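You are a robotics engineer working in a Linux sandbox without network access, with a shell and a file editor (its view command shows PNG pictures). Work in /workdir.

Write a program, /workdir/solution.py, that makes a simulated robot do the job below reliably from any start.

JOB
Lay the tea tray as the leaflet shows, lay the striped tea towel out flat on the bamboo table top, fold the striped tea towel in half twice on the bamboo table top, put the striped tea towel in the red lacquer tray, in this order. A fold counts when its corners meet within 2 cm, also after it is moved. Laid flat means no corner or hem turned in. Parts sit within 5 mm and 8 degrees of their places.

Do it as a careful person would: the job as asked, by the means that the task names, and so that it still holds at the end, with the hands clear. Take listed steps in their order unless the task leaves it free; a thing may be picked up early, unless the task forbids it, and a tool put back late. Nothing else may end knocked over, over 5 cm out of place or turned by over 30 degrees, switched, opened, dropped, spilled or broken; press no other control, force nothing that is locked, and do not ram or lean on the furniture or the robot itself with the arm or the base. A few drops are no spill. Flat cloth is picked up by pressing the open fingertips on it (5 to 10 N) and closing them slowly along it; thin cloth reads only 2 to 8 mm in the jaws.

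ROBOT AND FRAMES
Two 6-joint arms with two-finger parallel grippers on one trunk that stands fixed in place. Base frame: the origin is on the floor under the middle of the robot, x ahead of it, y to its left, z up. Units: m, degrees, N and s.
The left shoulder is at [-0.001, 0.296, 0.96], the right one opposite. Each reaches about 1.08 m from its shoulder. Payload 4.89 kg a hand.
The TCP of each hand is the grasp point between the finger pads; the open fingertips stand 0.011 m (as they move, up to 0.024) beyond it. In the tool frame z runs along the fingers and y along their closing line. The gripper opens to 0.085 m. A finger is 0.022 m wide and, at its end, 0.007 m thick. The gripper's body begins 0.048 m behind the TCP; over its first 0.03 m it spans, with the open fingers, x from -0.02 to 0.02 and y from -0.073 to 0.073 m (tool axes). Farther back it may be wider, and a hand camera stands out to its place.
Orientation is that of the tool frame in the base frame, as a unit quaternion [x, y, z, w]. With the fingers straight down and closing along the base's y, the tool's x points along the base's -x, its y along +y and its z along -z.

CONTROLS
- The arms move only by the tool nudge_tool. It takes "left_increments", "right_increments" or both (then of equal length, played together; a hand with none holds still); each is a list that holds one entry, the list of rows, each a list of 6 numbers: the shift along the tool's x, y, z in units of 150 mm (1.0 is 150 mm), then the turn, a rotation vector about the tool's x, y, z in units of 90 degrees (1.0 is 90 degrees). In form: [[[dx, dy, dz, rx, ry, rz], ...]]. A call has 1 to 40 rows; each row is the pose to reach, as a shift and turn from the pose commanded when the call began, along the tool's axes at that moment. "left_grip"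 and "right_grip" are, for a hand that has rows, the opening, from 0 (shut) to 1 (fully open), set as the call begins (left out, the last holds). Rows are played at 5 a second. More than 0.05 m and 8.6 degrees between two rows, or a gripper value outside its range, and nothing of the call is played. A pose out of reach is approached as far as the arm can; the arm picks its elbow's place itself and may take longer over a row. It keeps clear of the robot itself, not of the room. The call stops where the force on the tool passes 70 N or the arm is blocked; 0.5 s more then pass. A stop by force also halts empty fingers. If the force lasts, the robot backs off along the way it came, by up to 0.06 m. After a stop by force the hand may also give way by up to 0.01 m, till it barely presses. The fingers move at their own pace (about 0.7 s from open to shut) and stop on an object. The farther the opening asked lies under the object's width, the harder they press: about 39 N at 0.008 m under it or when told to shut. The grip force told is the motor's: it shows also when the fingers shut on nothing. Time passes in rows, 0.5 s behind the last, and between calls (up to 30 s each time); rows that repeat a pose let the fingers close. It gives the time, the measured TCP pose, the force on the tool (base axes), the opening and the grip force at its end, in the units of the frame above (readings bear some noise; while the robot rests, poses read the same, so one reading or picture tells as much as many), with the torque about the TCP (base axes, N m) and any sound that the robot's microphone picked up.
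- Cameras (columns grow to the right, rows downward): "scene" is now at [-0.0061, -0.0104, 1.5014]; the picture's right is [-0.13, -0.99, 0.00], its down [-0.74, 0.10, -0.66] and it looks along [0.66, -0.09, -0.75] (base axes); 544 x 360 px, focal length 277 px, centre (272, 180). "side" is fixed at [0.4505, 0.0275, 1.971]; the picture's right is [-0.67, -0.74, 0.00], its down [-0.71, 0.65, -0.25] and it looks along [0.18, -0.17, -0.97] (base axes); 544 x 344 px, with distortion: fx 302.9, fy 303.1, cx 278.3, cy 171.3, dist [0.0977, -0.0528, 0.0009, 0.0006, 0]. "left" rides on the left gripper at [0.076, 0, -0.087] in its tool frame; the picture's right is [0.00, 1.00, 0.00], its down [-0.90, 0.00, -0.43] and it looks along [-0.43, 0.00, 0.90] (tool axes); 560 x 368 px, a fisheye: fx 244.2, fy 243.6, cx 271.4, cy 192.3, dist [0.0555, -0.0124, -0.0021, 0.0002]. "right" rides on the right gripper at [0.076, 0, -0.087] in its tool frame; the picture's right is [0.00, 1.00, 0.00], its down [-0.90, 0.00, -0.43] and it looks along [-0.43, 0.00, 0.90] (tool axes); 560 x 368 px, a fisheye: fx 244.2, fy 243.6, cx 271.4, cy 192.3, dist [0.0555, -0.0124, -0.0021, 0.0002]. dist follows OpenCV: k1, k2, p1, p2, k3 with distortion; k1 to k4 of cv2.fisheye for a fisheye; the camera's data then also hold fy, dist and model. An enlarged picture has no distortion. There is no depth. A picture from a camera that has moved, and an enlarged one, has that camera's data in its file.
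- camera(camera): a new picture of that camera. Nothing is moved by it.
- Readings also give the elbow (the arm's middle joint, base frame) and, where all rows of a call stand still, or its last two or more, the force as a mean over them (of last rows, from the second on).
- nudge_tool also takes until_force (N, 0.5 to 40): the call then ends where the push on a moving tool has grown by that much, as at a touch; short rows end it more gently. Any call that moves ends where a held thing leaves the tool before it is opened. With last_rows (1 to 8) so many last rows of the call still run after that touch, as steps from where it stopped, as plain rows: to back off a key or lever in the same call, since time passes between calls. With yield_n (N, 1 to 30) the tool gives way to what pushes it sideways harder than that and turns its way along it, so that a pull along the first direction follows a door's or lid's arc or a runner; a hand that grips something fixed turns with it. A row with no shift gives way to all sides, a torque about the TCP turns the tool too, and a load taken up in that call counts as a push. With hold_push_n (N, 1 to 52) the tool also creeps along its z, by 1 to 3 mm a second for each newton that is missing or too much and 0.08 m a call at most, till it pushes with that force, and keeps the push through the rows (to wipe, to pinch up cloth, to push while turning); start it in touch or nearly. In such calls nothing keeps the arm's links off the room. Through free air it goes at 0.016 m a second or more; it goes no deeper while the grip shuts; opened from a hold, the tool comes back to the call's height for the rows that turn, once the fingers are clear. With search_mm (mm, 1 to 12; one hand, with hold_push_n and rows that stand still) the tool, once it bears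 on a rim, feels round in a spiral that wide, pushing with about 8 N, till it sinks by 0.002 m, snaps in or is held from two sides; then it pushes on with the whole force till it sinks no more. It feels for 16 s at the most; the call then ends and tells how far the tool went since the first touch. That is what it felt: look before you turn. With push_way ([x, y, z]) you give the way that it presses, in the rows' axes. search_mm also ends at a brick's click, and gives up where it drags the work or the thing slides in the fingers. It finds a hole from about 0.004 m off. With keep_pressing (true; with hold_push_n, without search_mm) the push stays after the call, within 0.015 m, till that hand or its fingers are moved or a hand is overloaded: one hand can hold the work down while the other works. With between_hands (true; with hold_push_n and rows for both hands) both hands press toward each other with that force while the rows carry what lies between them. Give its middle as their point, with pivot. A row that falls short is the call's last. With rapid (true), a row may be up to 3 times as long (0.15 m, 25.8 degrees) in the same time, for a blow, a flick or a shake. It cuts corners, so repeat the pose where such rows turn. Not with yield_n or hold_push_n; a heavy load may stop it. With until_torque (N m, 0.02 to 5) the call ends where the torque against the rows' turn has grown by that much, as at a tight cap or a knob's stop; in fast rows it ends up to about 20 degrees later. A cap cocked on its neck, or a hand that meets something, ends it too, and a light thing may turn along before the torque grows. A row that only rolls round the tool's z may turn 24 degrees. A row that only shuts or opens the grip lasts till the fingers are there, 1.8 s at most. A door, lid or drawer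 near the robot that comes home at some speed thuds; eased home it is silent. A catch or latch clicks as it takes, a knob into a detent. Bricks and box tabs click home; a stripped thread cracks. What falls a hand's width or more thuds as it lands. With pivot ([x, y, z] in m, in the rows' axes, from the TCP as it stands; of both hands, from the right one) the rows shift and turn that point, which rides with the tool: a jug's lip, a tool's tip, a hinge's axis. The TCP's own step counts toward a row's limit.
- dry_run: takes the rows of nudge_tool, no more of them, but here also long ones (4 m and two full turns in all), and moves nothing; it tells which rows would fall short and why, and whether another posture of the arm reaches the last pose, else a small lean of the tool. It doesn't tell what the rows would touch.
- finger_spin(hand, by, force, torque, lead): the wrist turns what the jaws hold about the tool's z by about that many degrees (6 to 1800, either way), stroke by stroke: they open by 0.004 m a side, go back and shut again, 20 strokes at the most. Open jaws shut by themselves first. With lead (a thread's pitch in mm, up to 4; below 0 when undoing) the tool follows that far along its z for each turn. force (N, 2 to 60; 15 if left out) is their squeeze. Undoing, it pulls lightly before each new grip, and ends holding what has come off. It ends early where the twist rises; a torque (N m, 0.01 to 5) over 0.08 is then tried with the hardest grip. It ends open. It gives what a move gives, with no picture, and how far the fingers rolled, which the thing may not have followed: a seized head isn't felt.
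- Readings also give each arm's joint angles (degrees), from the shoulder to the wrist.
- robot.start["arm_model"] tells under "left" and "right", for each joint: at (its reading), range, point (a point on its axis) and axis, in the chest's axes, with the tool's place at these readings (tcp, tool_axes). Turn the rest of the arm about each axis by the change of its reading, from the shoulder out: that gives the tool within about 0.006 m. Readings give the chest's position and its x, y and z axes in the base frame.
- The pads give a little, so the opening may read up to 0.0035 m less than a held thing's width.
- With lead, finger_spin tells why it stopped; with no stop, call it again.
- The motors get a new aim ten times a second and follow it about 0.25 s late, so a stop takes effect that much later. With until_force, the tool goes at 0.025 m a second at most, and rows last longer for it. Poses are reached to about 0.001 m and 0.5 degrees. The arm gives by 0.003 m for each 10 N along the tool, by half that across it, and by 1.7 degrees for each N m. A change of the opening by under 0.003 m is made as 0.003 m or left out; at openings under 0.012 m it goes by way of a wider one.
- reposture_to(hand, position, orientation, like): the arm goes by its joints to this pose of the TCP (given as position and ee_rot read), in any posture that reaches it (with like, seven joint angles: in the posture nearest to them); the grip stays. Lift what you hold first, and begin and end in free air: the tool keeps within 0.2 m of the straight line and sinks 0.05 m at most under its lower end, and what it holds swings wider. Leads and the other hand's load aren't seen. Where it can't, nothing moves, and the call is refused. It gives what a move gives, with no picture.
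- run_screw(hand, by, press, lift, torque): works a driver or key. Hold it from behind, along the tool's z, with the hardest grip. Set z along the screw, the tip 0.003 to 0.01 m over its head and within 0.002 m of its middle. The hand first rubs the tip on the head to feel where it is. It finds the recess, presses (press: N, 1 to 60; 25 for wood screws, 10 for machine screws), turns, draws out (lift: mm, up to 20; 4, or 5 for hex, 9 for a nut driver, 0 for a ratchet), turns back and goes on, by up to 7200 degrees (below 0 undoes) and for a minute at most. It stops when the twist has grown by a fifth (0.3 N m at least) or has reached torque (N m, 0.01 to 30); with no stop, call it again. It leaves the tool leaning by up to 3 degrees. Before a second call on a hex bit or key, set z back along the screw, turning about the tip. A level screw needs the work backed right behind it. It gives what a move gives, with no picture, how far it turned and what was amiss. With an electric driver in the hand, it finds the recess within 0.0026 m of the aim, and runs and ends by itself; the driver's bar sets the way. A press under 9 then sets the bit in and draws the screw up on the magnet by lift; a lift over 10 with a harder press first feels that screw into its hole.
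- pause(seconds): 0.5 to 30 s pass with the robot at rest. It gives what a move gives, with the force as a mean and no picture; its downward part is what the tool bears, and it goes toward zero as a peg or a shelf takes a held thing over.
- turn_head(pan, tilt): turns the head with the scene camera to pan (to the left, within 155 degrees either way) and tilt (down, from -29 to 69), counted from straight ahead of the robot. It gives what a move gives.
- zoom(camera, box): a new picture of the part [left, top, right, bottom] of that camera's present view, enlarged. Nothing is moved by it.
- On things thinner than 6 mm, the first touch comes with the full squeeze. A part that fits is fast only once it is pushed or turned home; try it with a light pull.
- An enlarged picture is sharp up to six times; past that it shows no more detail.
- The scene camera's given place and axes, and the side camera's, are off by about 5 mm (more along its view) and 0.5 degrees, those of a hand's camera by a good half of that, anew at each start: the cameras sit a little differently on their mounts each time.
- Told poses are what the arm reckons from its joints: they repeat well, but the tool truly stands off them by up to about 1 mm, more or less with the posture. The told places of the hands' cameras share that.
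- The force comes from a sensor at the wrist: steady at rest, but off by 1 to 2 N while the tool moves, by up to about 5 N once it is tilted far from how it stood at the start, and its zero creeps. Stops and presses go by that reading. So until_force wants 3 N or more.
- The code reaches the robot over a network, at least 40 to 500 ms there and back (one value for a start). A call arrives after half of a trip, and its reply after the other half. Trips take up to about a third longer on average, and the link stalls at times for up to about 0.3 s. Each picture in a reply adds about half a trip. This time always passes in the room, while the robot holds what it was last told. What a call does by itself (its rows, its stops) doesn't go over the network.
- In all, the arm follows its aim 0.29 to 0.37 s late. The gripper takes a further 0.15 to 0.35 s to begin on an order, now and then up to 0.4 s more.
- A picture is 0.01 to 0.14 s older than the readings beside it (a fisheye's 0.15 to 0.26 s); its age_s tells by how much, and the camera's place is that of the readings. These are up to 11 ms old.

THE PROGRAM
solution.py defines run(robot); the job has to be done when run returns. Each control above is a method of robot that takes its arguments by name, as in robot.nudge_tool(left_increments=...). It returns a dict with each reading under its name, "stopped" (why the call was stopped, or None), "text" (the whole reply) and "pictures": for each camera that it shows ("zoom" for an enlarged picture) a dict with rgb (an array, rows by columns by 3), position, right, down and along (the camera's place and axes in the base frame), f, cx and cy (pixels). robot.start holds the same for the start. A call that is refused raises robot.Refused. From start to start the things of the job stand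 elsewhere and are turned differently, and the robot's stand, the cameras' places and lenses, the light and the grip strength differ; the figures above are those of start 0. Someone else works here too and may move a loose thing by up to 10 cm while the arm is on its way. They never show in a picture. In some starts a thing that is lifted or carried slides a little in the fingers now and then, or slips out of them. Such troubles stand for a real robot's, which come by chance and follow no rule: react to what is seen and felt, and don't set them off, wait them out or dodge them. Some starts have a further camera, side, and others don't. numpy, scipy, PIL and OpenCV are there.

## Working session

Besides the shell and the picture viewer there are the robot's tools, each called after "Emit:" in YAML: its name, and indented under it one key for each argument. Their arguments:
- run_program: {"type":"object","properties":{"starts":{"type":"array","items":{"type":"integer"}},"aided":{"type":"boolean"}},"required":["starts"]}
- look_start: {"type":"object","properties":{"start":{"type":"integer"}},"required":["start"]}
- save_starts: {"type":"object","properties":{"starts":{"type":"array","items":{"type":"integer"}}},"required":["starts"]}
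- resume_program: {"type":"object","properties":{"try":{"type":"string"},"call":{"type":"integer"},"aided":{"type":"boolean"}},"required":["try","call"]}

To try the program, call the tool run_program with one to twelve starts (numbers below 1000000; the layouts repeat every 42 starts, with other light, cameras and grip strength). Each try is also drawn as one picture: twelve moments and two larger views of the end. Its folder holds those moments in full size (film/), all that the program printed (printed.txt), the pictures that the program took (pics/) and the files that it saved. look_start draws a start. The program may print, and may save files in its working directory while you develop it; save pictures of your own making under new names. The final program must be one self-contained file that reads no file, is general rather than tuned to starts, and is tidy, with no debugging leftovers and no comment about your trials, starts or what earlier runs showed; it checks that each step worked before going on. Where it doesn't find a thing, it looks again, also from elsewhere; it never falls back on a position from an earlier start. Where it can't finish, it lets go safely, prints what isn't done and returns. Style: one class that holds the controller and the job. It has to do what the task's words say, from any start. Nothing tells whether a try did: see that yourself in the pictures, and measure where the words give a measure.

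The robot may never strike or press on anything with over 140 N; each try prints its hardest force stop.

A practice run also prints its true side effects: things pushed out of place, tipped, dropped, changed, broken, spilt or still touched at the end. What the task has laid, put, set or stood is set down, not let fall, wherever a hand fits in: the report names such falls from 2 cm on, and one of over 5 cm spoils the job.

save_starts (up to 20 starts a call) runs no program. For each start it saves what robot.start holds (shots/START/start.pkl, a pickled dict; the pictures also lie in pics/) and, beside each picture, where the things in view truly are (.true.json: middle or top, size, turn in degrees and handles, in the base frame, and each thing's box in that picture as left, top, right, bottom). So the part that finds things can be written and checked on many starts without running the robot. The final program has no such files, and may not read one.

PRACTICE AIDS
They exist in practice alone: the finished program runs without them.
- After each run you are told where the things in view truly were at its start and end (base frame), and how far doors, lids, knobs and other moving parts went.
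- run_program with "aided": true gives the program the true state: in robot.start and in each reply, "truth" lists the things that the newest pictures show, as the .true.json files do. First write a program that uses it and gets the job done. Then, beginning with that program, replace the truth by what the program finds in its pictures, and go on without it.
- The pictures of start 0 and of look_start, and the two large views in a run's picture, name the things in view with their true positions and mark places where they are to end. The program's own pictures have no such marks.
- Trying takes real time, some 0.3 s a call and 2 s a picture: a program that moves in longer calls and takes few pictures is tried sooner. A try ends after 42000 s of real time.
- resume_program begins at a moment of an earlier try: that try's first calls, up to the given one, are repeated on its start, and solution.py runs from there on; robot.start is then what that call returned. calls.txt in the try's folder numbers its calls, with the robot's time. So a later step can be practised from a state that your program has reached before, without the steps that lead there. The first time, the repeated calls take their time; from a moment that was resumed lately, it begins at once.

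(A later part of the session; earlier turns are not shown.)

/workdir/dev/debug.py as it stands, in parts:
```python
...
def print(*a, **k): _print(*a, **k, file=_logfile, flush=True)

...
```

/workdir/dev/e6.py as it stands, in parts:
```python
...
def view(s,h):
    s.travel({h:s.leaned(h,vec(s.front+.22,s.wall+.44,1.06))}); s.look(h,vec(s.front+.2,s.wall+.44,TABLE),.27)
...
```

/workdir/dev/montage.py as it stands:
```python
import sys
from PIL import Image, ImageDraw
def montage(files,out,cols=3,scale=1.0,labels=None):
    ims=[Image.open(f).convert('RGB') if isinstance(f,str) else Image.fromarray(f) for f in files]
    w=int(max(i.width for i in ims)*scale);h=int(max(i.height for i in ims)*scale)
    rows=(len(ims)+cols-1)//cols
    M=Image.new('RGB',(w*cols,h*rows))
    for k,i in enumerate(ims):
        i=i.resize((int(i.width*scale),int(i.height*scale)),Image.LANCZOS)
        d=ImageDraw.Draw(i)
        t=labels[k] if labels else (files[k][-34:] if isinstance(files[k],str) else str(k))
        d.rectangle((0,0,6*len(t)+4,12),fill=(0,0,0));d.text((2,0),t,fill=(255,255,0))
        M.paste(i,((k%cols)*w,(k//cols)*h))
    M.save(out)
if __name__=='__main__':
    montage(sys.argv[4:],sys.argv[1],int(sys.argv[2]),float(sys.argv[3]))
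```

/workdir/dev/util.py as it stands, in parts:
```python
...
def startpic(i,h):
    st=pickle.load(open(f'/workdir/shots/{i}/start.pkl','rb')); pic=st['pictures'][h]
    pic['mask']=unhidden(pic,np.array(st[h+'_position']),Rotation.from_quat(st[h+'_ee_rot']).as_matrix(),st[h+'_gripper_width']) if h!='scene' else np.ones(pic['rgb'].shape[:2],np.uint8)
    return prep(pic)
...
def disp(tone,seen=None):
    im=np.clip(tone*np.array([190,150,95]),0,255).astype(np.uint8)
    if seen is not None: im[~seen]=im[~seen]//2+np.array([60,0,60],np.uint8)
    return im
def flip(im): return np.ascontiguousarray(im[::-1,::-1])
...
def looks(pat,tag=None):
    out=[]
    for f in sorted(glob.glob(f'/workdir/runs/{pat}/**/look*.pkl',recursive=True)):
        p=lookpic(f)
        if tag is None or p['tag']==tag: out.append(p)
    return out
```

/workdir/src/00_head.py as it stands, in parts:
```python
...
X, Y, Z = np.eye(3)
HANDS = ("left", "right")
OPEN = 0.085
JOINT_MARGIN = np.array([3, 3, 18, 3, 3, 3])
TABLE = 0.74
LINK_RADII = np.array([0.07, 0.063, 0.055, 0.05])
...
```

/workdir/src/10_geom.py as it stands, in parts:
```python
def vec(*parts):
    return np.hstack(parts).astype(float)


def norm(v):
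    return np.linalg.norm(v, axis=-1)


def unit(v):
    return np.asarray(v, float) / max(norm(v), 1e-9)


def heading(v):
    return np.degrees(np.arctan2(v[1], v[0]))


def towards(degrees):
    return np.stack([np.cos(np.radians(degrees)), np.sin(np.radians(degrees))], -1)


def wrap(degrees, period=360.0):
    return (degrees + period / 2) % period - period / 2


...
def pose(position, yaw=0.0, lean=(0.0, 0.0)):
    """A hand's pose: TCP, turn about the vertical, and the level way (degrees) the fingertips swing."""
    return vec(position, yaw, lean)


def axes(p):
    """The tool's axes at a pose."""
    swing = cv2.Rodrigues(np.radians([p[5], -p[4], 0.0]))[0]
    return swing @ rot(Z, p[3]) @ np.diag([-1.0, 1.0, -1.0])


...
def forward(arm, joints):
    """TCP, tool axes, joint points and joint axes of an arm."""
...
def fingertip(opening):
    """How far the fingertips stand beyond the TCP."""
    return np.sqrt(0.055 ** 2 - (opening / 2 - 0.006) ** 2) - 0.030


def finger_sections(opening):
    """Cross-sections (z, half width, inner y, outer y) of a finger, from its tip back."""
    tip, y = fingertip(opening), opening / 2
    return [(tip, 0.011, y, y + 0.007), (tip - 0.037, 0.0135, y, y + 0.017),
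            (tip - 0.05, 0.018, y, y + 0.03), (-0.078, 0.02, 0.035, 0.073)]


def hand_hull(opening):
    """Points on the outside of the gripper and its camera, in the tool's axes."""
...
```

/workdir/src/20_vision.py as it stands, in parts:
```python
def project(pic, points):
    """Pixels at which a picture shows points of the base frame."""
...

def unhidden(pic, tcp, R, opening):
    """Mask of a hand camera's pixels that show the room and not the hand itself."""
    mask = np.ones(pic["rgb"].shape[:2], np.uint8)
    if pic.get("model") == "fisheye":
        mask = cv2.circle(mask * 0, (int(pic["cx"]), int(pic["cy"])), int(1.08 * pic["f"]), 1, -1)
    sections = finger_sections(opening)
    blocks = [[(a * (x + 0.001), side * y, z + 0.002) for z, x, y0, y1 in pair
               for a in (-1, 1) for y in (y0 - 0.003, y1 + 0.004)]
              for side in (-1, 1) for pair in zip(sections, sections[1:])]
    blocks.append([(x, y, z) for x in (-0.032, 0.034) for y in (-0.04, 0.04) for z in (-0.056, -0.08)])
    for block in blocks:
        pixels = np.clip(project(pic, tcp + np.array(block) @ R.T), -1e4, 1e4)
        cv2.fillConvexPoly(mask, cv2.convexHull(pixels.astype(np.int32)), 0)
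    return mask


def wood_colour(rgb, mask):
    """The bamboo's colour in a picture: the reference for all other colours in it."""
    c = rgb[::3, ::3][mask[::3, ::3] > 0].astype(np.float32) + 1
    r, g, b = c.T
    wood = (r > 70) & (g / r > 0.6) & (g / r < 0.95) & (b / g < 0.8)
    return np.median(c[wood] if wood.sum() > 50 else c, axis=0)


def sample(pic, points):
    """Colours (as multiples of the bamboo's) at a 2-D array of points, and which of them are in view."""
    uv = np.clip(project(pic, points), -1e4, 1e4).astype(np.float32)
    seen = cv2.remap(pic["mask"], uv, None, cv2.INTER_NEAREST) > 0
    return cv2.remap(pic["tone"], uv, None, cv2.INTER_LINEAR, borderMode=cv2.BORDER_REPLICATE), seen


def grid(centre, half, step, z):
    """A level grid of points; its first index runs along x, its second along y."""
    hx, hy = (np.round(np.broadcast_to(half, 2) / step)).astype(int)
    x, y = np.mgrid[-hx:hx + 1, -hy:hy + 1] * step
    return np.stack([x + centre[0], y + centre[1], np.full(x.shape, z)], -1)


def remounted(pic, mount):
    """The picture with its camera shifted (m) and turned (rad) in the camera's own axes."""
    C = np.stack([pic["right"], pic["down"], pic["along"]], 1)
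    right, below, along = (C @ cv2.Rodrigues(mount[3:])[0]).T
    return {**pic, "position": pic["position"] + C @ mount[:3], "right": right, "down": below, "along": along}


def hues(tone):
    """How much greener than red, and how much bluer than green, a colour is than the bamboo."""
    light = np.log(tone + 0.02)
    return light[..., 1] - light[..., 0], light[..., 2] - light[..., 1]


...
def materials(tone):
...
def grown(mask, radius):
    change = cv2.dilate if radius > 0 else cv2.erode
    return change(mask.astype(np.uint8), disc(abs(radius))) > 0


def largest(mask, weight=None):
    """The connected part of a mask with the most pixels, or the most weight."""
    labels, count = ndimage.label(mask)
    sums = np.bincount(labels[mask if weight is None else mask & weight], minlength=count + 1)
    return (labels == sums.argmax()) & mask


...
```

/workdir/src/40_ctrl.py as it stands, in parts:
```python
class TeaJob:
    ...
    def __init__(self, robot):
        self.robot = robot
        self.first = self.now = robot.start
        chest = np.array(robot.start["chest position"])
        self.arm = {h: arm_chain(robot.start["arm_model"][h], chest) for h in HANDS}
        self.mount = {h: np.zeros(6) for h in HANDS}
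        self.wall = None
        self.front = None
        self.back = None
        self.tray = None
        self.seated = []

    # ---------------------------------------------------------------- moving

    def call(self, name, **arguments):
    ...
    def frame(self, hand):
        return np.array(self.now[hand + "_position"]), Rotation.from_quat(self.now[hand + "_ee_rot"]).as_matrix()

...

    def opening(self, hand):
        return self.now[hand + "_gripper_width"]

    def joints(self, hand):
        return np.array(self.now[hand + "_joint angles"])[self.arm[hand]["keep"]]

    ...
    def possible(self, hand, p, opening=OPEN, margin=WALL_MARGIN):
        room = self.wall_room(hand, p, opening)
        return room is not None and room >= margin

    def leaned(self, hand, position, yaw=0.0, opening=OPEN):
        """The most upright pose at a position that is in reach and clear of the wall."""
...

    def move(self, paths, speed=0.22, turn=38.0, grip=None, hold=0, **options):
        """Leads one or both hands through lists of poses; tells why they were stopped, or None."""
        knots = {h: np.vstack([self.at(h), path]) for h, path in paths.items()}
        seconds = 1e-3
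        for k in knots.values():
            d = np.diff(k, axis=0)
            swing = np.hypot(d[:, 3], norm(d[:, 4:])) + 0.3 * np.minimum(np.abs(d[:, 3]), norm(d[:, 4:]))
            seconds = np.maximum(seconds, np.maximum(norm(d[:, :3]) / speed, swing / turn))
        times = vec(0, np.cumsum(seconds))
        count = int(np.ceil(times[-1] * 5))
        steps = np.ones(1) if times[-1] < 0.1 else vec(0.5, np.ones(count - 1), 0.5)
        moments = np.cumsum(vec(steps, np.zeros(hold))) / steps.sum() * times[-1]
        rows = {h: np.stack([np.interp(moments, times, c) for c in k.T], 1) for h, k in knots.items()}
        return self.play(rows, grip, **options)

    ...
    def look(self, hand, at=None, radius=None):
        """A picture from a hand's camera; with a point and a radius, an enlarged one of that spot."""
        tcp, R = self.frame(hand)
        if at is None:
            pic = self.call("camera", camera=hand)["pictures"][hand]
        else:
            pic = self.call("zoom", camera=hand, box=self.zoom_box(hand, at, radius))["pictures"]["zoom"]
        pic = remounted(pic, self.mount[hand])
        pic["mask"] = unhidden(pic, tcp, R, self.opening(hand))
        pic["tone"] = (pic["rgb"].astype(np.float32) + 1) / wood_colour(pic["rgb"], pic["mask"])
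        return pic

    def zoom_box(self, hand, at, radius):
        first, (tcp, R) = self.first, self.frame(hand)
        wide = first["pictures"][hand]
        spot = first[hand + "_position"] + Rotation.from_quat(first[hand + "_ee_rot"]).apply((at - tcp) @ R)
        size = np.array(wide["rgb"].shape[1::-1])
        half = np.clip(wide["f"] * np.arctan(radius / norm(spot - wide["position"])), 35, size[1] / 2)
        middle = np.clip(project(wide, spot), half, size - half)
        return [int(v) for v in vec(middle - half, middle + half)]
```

```bash
cd /workdir
cat >> src/00_head.py <<'E'

# The towel: length and width, the opening that pinches it and how far inside a corner that is done.
TOWEL = np.array([0.35, 0.29])
PINCH, INSET = 0.042, 0.026
VIEW_STEP = 0.0015
RED_TRAY, RED_FLOOR, RED_RIM = np.array([0.245, 0.215]), 0.004, 0.018
E
cat > src/30_clothvision.py <<'E'


def towel_view(pic, centre, half, front):
    """The table from above: its points, and which of them are towel, teal cloth, and in view."""
    points = grid(centre, half, VIEW_STEP, TABLE + 0.002)
    tone, seen = sample(pic, points)
    made = materials(tone)
    teal = grown(grown(made["teal"] & seen & (tone[..., 0] < 0.75), -1), 1)
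    green, blue = hues(tone)
    other = (green > 0.08) & (blue + green > 0.22) & seen & (points[..., 0] > front)
    cloth = grown(grown(teal | other & grown(teal, 8), 2), -2)
    cloth = grown(grown(ndimage.binary_fill_holes(cloth), -1), 1)
    return {"points": points, "towel": largest(cloth, teal), "teal": teal, "seen": seen}


def outline(view):
    """The towel's outline in even steps, anticlockwise, and where it is the towel's own edge."""
    contours, _ = cv2.findContours(view["towel"].astype(np.uint8), cv2.RETR_EXTERNAL, cv2.CHAIN_APPROX_NONE)
    if not contours or len(contours[0]) < 60:
        return np.zeros((0, 2)), np.zeros(0, bool)
    j, i = contours[0][::-1, 0].T
    line = ndimage.gaussian_filter1d(view["points"][i, j, :2], 1.0, axis=0, mode="wrap")
    own = ndimage.binary_erosion(view["seen"], iterations=3)[i, j]
    along = vec(0, np.cumsum(norm(np.diff(line, axis=0))))
    even = np.arange(0, along[-1], VIEW_STEP)
    return np.stack([np.interp(even, along, c) for c in line.T], 1), np.interp(even, along, own) > 0.5


def stripe_heading(view, centre, radius):
    """Which way the stripes run about a point, and how well (0 to 1) they agree on it."""
    inside = grown(view["towel"], -3) & (norm(view["points"][..., :2] - centre[:2]) < radius)
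    gx, gy = np.gradient(cv2.GaussianBlur(view["teal"].astype(np.float32), (0, 0), 1.5))
    across = ((gx + 1j * gy) ** 2)[inside]
    return np.angle(across.sum(), deg=True) / 2 + 90, abs(across.sum()) / (np.abs(across).sum() + 0.1)


def find_tips(view):
    """The points of the outline as (tip, inward way, flaw); a true corner lying flat has a flaw under 1."""
    line, own = outline(view)
    before, after = (np.roll(line, k, axis=0) - line for k in (14, -14))
    angles = (heading(before.T) - heading(after.T)) % 360
    tips = []
    for i in np.flatnonzero((angles < 135) & (angles == ndimage.minimum_filter1d(angles, 21, mode="wrap"))):
        arms = [(i + side * np.arange(3, 26)) % len(line) for side in (-1, 1)]
        if not own[i] or own[np.hstack(arms)].mean() < 0.7:
            continue
        fits = [np.polyfit(np.arange(23), line[arm], 1) for arm in arms]
        (a, p), (b, q) = [(unit(slope), start) for slope, start in fits]
        bent = max(norm(np.c_[np.arange(23), np.ones(23)] @ fit - line[arm]).max() for fit, arm in zip(fits, arms))
        meeting = p + a * np.linalg.lstsq(np.c_[a, -b], q - p, rcond=None)[0][0]
        blunt, inward = norm(meeting - line[i]), unit(a + b)
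        stripes, _ = stripe_heading(view, line[i] + 0.035 * inward, 0.035)
        askew = abs(wrap(stripes - heading(inward) - 45, 90))
        flaws = (abs((heading(a) - heading(b)) % 360 - 90) / 20, bent / 0.003, blunt / 0.008, askew / 20)
        tips.append((meeting if blunt < 0.006 else line[i], inward, norm(flaws)))
    return tips


def fit_sheet(view):
    """The four corners of the towel as it lies (near right, far right, far left, near left), and the
    largest distance between its outline and the straight sides."""
    line, own = outline(view)
    if len(line) == 0 or own.mean() < 0.9:
        return None
    box = cv2.boxPoints(cv2.minAreaRect(line.astype(np.float32))).astype(float)
    corners = box[np.argsort(heading((box - box.mean(0)).T))]
    for _ in range(2):
        sides = []
        nearest = side_distances(line, corners).argmin(0)
        for k in range(4):
            if np.sum(nearest == k) < 10:
                return None
            sides.append(cv2.fitLine(1000 * line[nearest == k], cv2.DIST_HUBER, 0, 0.01, 0.001).reshape(2, 2))
        corners = np.array([p + a * np.linalg.lstsq(np.c_[a, -b], q - p, rcond=None)[0][0]
                            for (a, p), (b, q) in zip(np.roll(sides, 1, axis=0), sides)]) / 1000
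    return corners, max(side_distances(line, corners).min(0).max(), norm(line - corners[:, None]).min(1).max())


def side_distances(points, corners):
    sides = (np.roll(corners, -1, axis=0) - corners)[:, None]
    offsets = points - corners[:, None]
    share = np.clip((offsets * sides).sum(-1) / (sides ** 2).sum(-1), 0, 1)
    return norm(offsets - share[..., None] * sides)


def find_red_tray(pic, centre):
    """The red tray's middle and the heading of its length, or None."""
    points = grid(centre, 0.35, VIEW_STEP, TABLE + RED_RIM)
    tone, seen = sample(pic, points)
    red = largest(grown(grown(grown(materials(tone)["red"] & seen, 3), -6), 3))
    if red.sum() < 0.5 * RED_TRAY.prod() / VIEW_STEP ** 2:
        return None
    middle, size, angle = cv2.minAreaRect(points[red][:, :2].astype(np.float32))
    if np.abs(np.sort(size)[::-1] - RED_TRAY).max() > 0.015:
        return None
    return np.array(middle), wrap(angle + 90 * (size[0] < size[1]), 180)
E
cat >> dev/util.py <<'E'
def drawview(pic,view,marks=(),truthc=None):
    tone,seen=sample(pic,view['points']); im=np.ascontiguousarray(disp(tone,seen)); o=view['points'][0,0,:2]
    px=lambda p:tuple(np.round((np.asarray(p)[:2]-o)/VIEW_STEP).astype(int)[::-1].tolist())
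    im[view['towel']&~grown(view['towel'],-1)]=(255,255,0)
    tips=find_tips(view)
    for t,d,f in tips: cv2.line(im,px(t),px(t+.026*d),(255,0,0) if f<1 else (0,0,255),1)
    for c in truthc if truthc is not None else []: cv2.circle(im,px(c),3,(255,0,255),1)
    for m in marks: cv2.circle(im,px(m),2,(0,255,0),-1)
    im=flip(im)
    for t,d,f in tips:
        u=px(t); cv2.putText(im,'%.1f'%f,(im.shape[1]-u[0]+3,im.shape[0]-u[1]),0,.35,(0,0,0),1)
    return im
E
cat > dev/t10.py <<'P'
exec(open('/workdir/dev/util.py').read())
import time
ims=[];lab=[]
for pat in ('006_start10','007_start2','007_start5','007_start27','009_start2','010_start2'):
    L=[p for p in looks(pat) if p['position'][2]>1.05]
    for p in L[-1:]:
        T=p['truth'].get('striped tea towel'); 
        if not T: print(pat,'no truth'); continue
        T=T[0]; t0=time.time()
        F=p['truth']['tea tray'][0]['centre'][0]+.05-.345
        v=towel_view(p,T['centre'],.24,F); sh=fit_sheet(v)
        ims.append(drawview(p,v,sh[0] if sh else (),T['own_corners'])); lab.append(pat)
        print(pat,p['rgb'].shape,sh and sh[1],find_red_tray(p,(F+.2,.15)),p['truth']['red lacquer tray'][0]['centre'],p['truth']['red lacquer tray'][0]['yaw'],time.time()-t0)
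montage(ims,'view/m.jpg',3,1.5,lab)
P
python3 dev/t10.py
```

```text
006_start10 (368, 560, 3) 0.030200507204022804 (array([0.6852, 0.1863]), -6.666656494140625) [0.689, 0.199, 0.749] -96.0 0.08707737922668457
007_start2 (368, 560, 3) None (array([0.6413, 0.1923]), -13.116439819335938) [0.639, 0.199, 0.749] -103.0 0.06241250038146973
007_start5 (368, 560, 3) 0.04893056638268074 (array([0.7752, 0.0649]), -19.09349822998047) [0.781, 0.077, 0.749] -109.0 0.09647679328918457
007_start27 (368, 560, 3) 0.024216233814224896 (array([0.6608, 0.0996]), -8.426956176757812) [0.666, 0.101, 0.749] -99.0 0.05521702766418457
009_start2 (560, 560, 3) 0.09149792661739342 None [0.639, 0.199, 0.749] -103.0 0.044965505599975586
010_start2 (560, 560, 3) 0.010728063667939387 None [0.639, 0.199, 0.749] -103.0 0.043187856674194336
```

View /workdir/view/m.jpg

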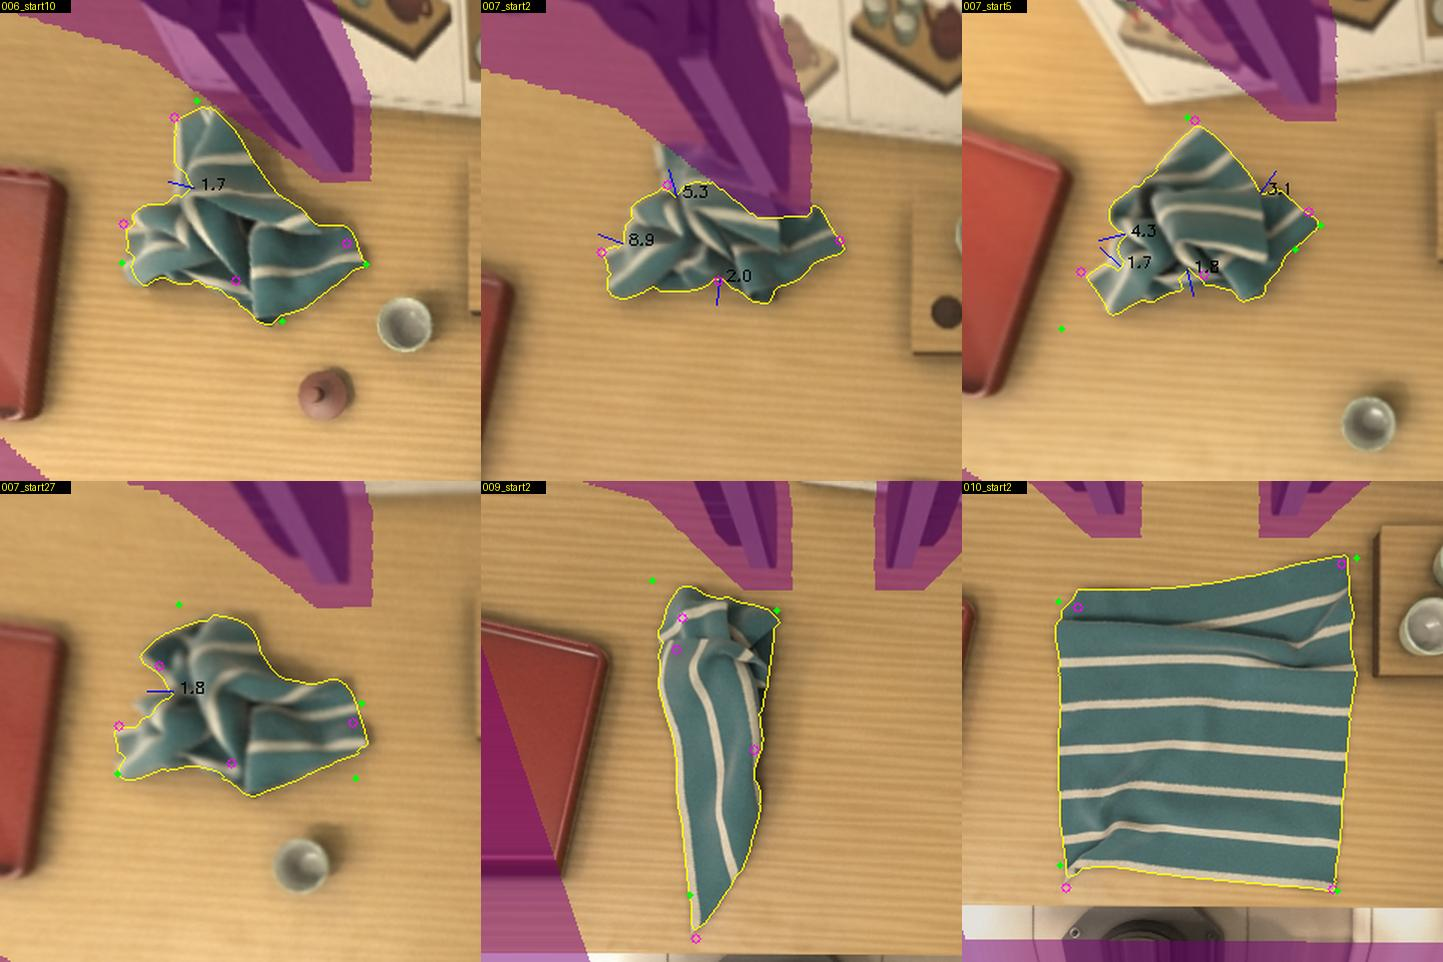

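```bash
cd /workdir && sed -i 's/contours\[0\]\[::-1, 0\].T/contours[0][:, 0].T/; s/other \& grown(teal, 8)/other \& grown(teal, 11)/' src/30_clothvision.py && python3 dev/t10.py >/dev/null; grep -n "leaned" src/*.py | cut -c1-170; cat dev/st2.txt
```

```text
src/40_ctrl.py:55:    def leaned(self, hand, position, yaw=0.0, opening=OPEN):
src/50_tea.py:28:            self.travel({"right": self.leaned("right", vec(x, y, 1.1))})
src/50_tea.py:50:            self.travel({"right": self.leaned("right", spot + vec(0.03 * towards(yaw), 0.15), yaw)})
src/50_tea.py:57:        self.travel({"right": self.leaned("right", vec(vec(self.front + 0.2, self.wall + 0.26) + offset, 1.07))})
src/50_tea.py:118:            self.travel({"right": self.leaned("right", above)}, grip=OPEN)
src/50_tea.py:132:            self.travel({"right": self.leaned("right", np.maximum(above, (0, self.wall + 0.13, 0)), yaw)})
dict(n=91,front=.437,wall=-.591,back=.8667,tray=np.array([0.7347, -0.4363, 89.5289]),mount={'left':np.zeros(6),'right':np.array([-0.0015, 0.001, -0.0029, 0.0011, -0.0019, 0.0])})
```

View /workdir/view/m.jpg

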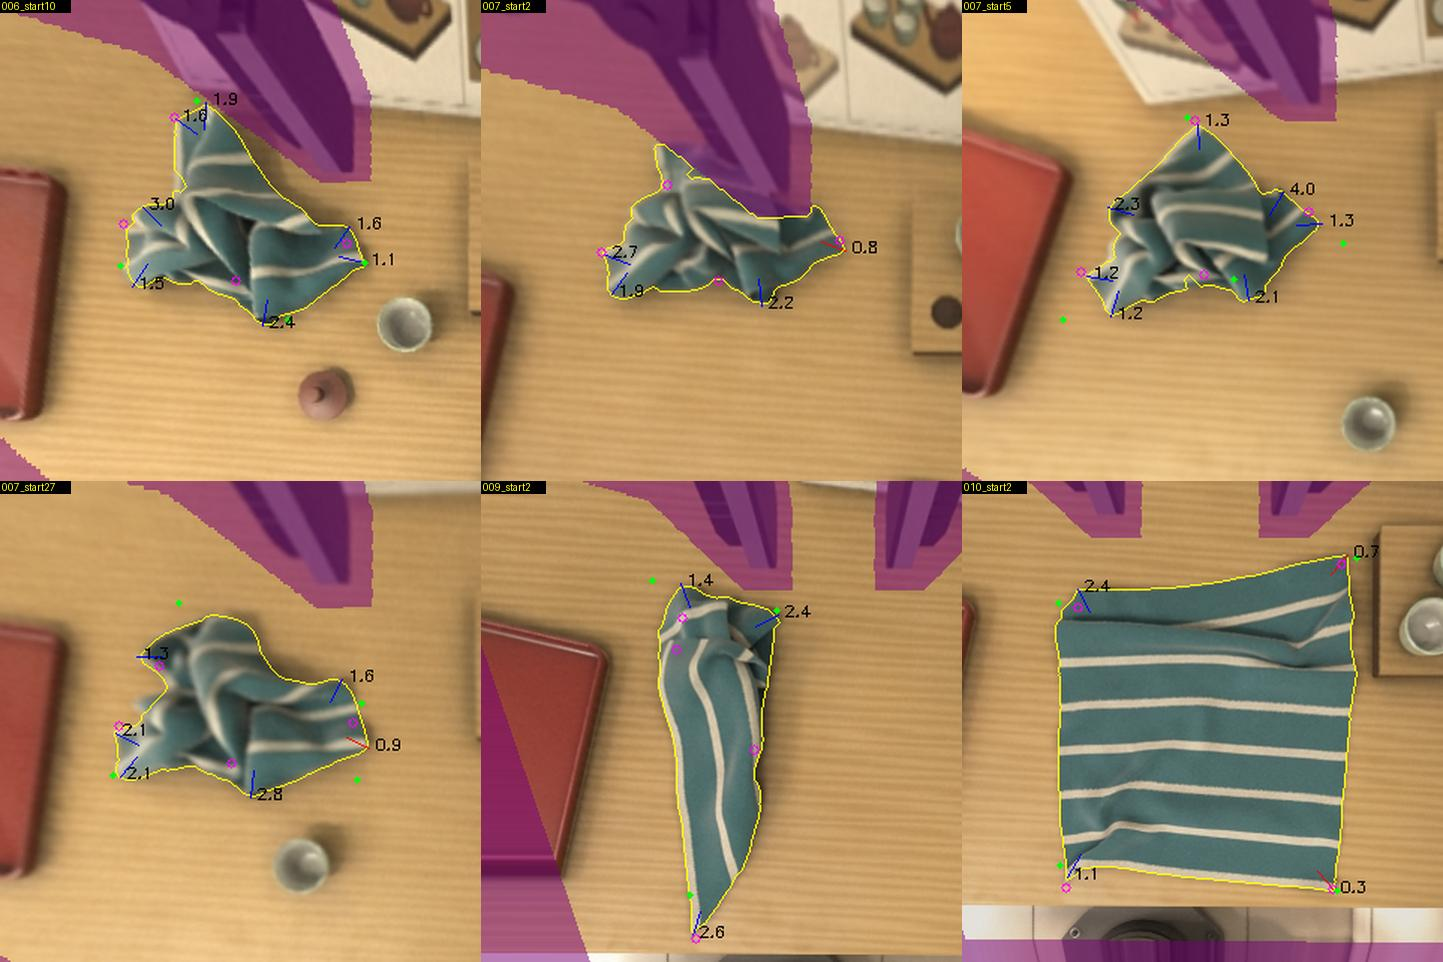

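```bash
cd /workdir && python3 - <<'P'
import re
g=open('src/10_geom.py').read()
g=g.replace('''def finger_sections(opening):''','''def tip_pose(spot, yaw, lean, opening):
    """The pose at which the fingertips have their lowest edge at a spot."""
    p = pose(spot, yaw, lean)
    R = axes(p)
    p[:3] += np.abs(R[2, :2]) @ (0.011, opening / 2 + 0.007) * Z - fingertip(opening) * R[:, 2]
    return p


def laying_track(end, way, length, drag):
    """Fingertip places that lay hanging cloth out behind them, so that its hem trails from the first touch."""
    share = np.array([0, 0.1, 0.25, 0.45, 0.65, 0.85, 1])
    height = np.array([1.02, 0.95, 0.83, 0.62, 0.36, 0.1, 0]) * length
    return end + np.outer((share - 1) * (length + drag), way) + np.outer(height, Z)


def finger_sections(opening):''')
g+='''

def arm_balls(arm, joints):
    """The forearm and the wrist as balls: rows of x, y, z and radius."""
    tcp, R, points, _ = forward(arm, joints)
    chain = [*points[2:5], tcp - 0.242 * R[:, 2], tcp - 0.12 * R[:, 2]]
    balls = np.vstack([np.linspace(a + 0.02 * unit(a - b), b, 10) for a, b in zip(chain, chain[1:])])
    return np.c_[balls, np.full(len(balls), 0.05)]
'''
open('src/10_geom.py','w').write(g)

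v=open('src/20_vision.py').read()
a=v.index('def unhidden'); b=v.index('def wood_colour')
v=v[:a]+'''def finger_blocks(opening):
    """The fingers and the palm as convex blocks of points, in the tool's axes."""
    sections = finger_sections(opening)
    blocks = [[(a * (x + 0.001), side * y, z + 0.002) for z, x, y0, y1 in pair
               for a in (-1, 1) for y in (y0 - 0.003, y1 + 0.004)]
              for side in (-1, 1) for pair in zip(sections, sections[1:])]
    blocks.append([(x, y, z) for x in (-0.032, 0.034) for y in (-0.04, 0.04) for z in (-0.056, -0.08)])
    return np.array(blocks)


def unhidden(pic, blocks):
    """Mask of the pixels that show the room and not one of the convex blocks."""
    mask = np.ones(pic["rgb"].shape[:2], np.uint8)
    if pic.get("model") == "fisheye":
        mask = cv2.circle(mask * 0, (int(pic["cx"]), int(pic["cy"])), int(1.08 * pic["f"]), 1, -1)
    for block in blocks:
        pixels = np.clip(project(pic, block), -1e4, 1e4)
        cv2.fillConvexPoly(mask, cv2.convexHull(pixels.astype(np.int32)), 0)
    return mask


'''+v[b:]
open('src/20_vision.py','w').write(v)

c=open('src/40_ctrl.py').read()
a=c.index('    def leaned'); b=c.index('    def move(')
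c=c[:a]+'''    def leaned(self, hand, spot, yaw=0.0, lean=(0.0, 0.0), opening=OPEN):
        """A pose with the fingertips at a spot, leaning as little more as reach and wall require."""
        outward = unit(spot[:2] - self.arm[hand]["point"][0][:2])
        more = [d * way for d in range(5, 61, 5) for way in (outward, -Y[:2], unit(outward - Y[:2]), -outward)]
        for extra in [np.zeros(2)] + more:
            p = tip_pose(spot, yaw, lean + extra, opening)
            if self.possible(hand, p, opening):
                return p
        raise RuntimeError(f"the {hand} hand can't reach {np.round(spot, 2)}")

'''+c[b:]
c=c.replace('''        pic = remounted(pic, self.mount[hand])
        pic["mask"] = unhidden(pic, tcp, R, self.opening(hand))
''','''        pic = remounted(pic, self.mount[hand])
        ahead = [b for b in self.arm_blocks(OTHER[hand]) if ((b - pic["position"]) @ pic["along"]).min() > 0.02]
        pic["mask"] = unhidden(pic, [*(tcp + finger_blocks(self.opening(hand)) @ R.T), *ahead])
''')
c=c.replace('''    def zoom_box(''','''    def arm_blocks(self, hand):
        tcp, R = self.frame(hand)
        hull = hand_hull(self.opening(hand))
        ball = [vec(np.cos(up) * towards(a), np.sin(up)) for a in range(0, 360, 45) for up in (-1, 0, 1)]
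        return [*(tcp + finger_blocks(self.opening(hand)) @ R.T), tcp + hull[hull[:, 2] < -0.069] @ R.T,
                *(b[:3] + 1.1 * b[3] * np.array(ball) for b in arm_balls(self.arm[hand], self.joints(hand)))]

    def zoom_box(''')
c=c.replace('''    def opening(self, hand):''','''    def tip(self, hand):
        tcp, R = self.frame(hand)
        return tcp + fingertip(self.opening(hand)) * R[:, 2]

    def opening(self, hand):''')
c=c.replace('''        self.seated = []
''','''        self.seated = []
        self.red_tray = None
        self.lane = None
''')
open('src/40_ctrl.py','w').write(c)
h=open('src/00_head.py').read()
h=h.replace('''HANDS = ("left", "right")
''','''HANDS = ("left", "right")
OTHER = {"left": "right", "right": "left"}
SIDE = {"left": 1, "right": -1}
''')
open('src/00_head.py','w').write(h)
u=open('dev/util.py').read()
u=u.replace("unhidden(pic,np.array(st[h+'_position']),Rotation.from_quat(st[h+'_ee_rot']).as_matrix(),st[h+'_gripper_width'])","unhidden(pic,np.array(st[h+'_position'])+finger_blocks(st[h+'_gripper_width'])@Rotation.from_quat(st[h+'_ee_rot']).as_matrix().T)")
open('dev/util.py','w').write(u)
P
sh dev/mk.sh dev/e4.py && echo ok; sed -n 1,12p dev/e4.py
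```

```text
ok
trace('locate','plan_transfer','take_part','carry_part','set_part_down','sits'); tracef('measure_part','find_spout')
def run(robot):
    s=Dev(robot)
    try: s.lay_tea_tray(); _print('TEA DONE',s.n,s.now['time_s'],time.time()-s.t0)
    except Exception: _print(traceback.format_exc())
    _print(brief(dict(front=s.front,wall=s.wall,back=s.back,tray=s.tray,mount=s.mount['right'])))
```

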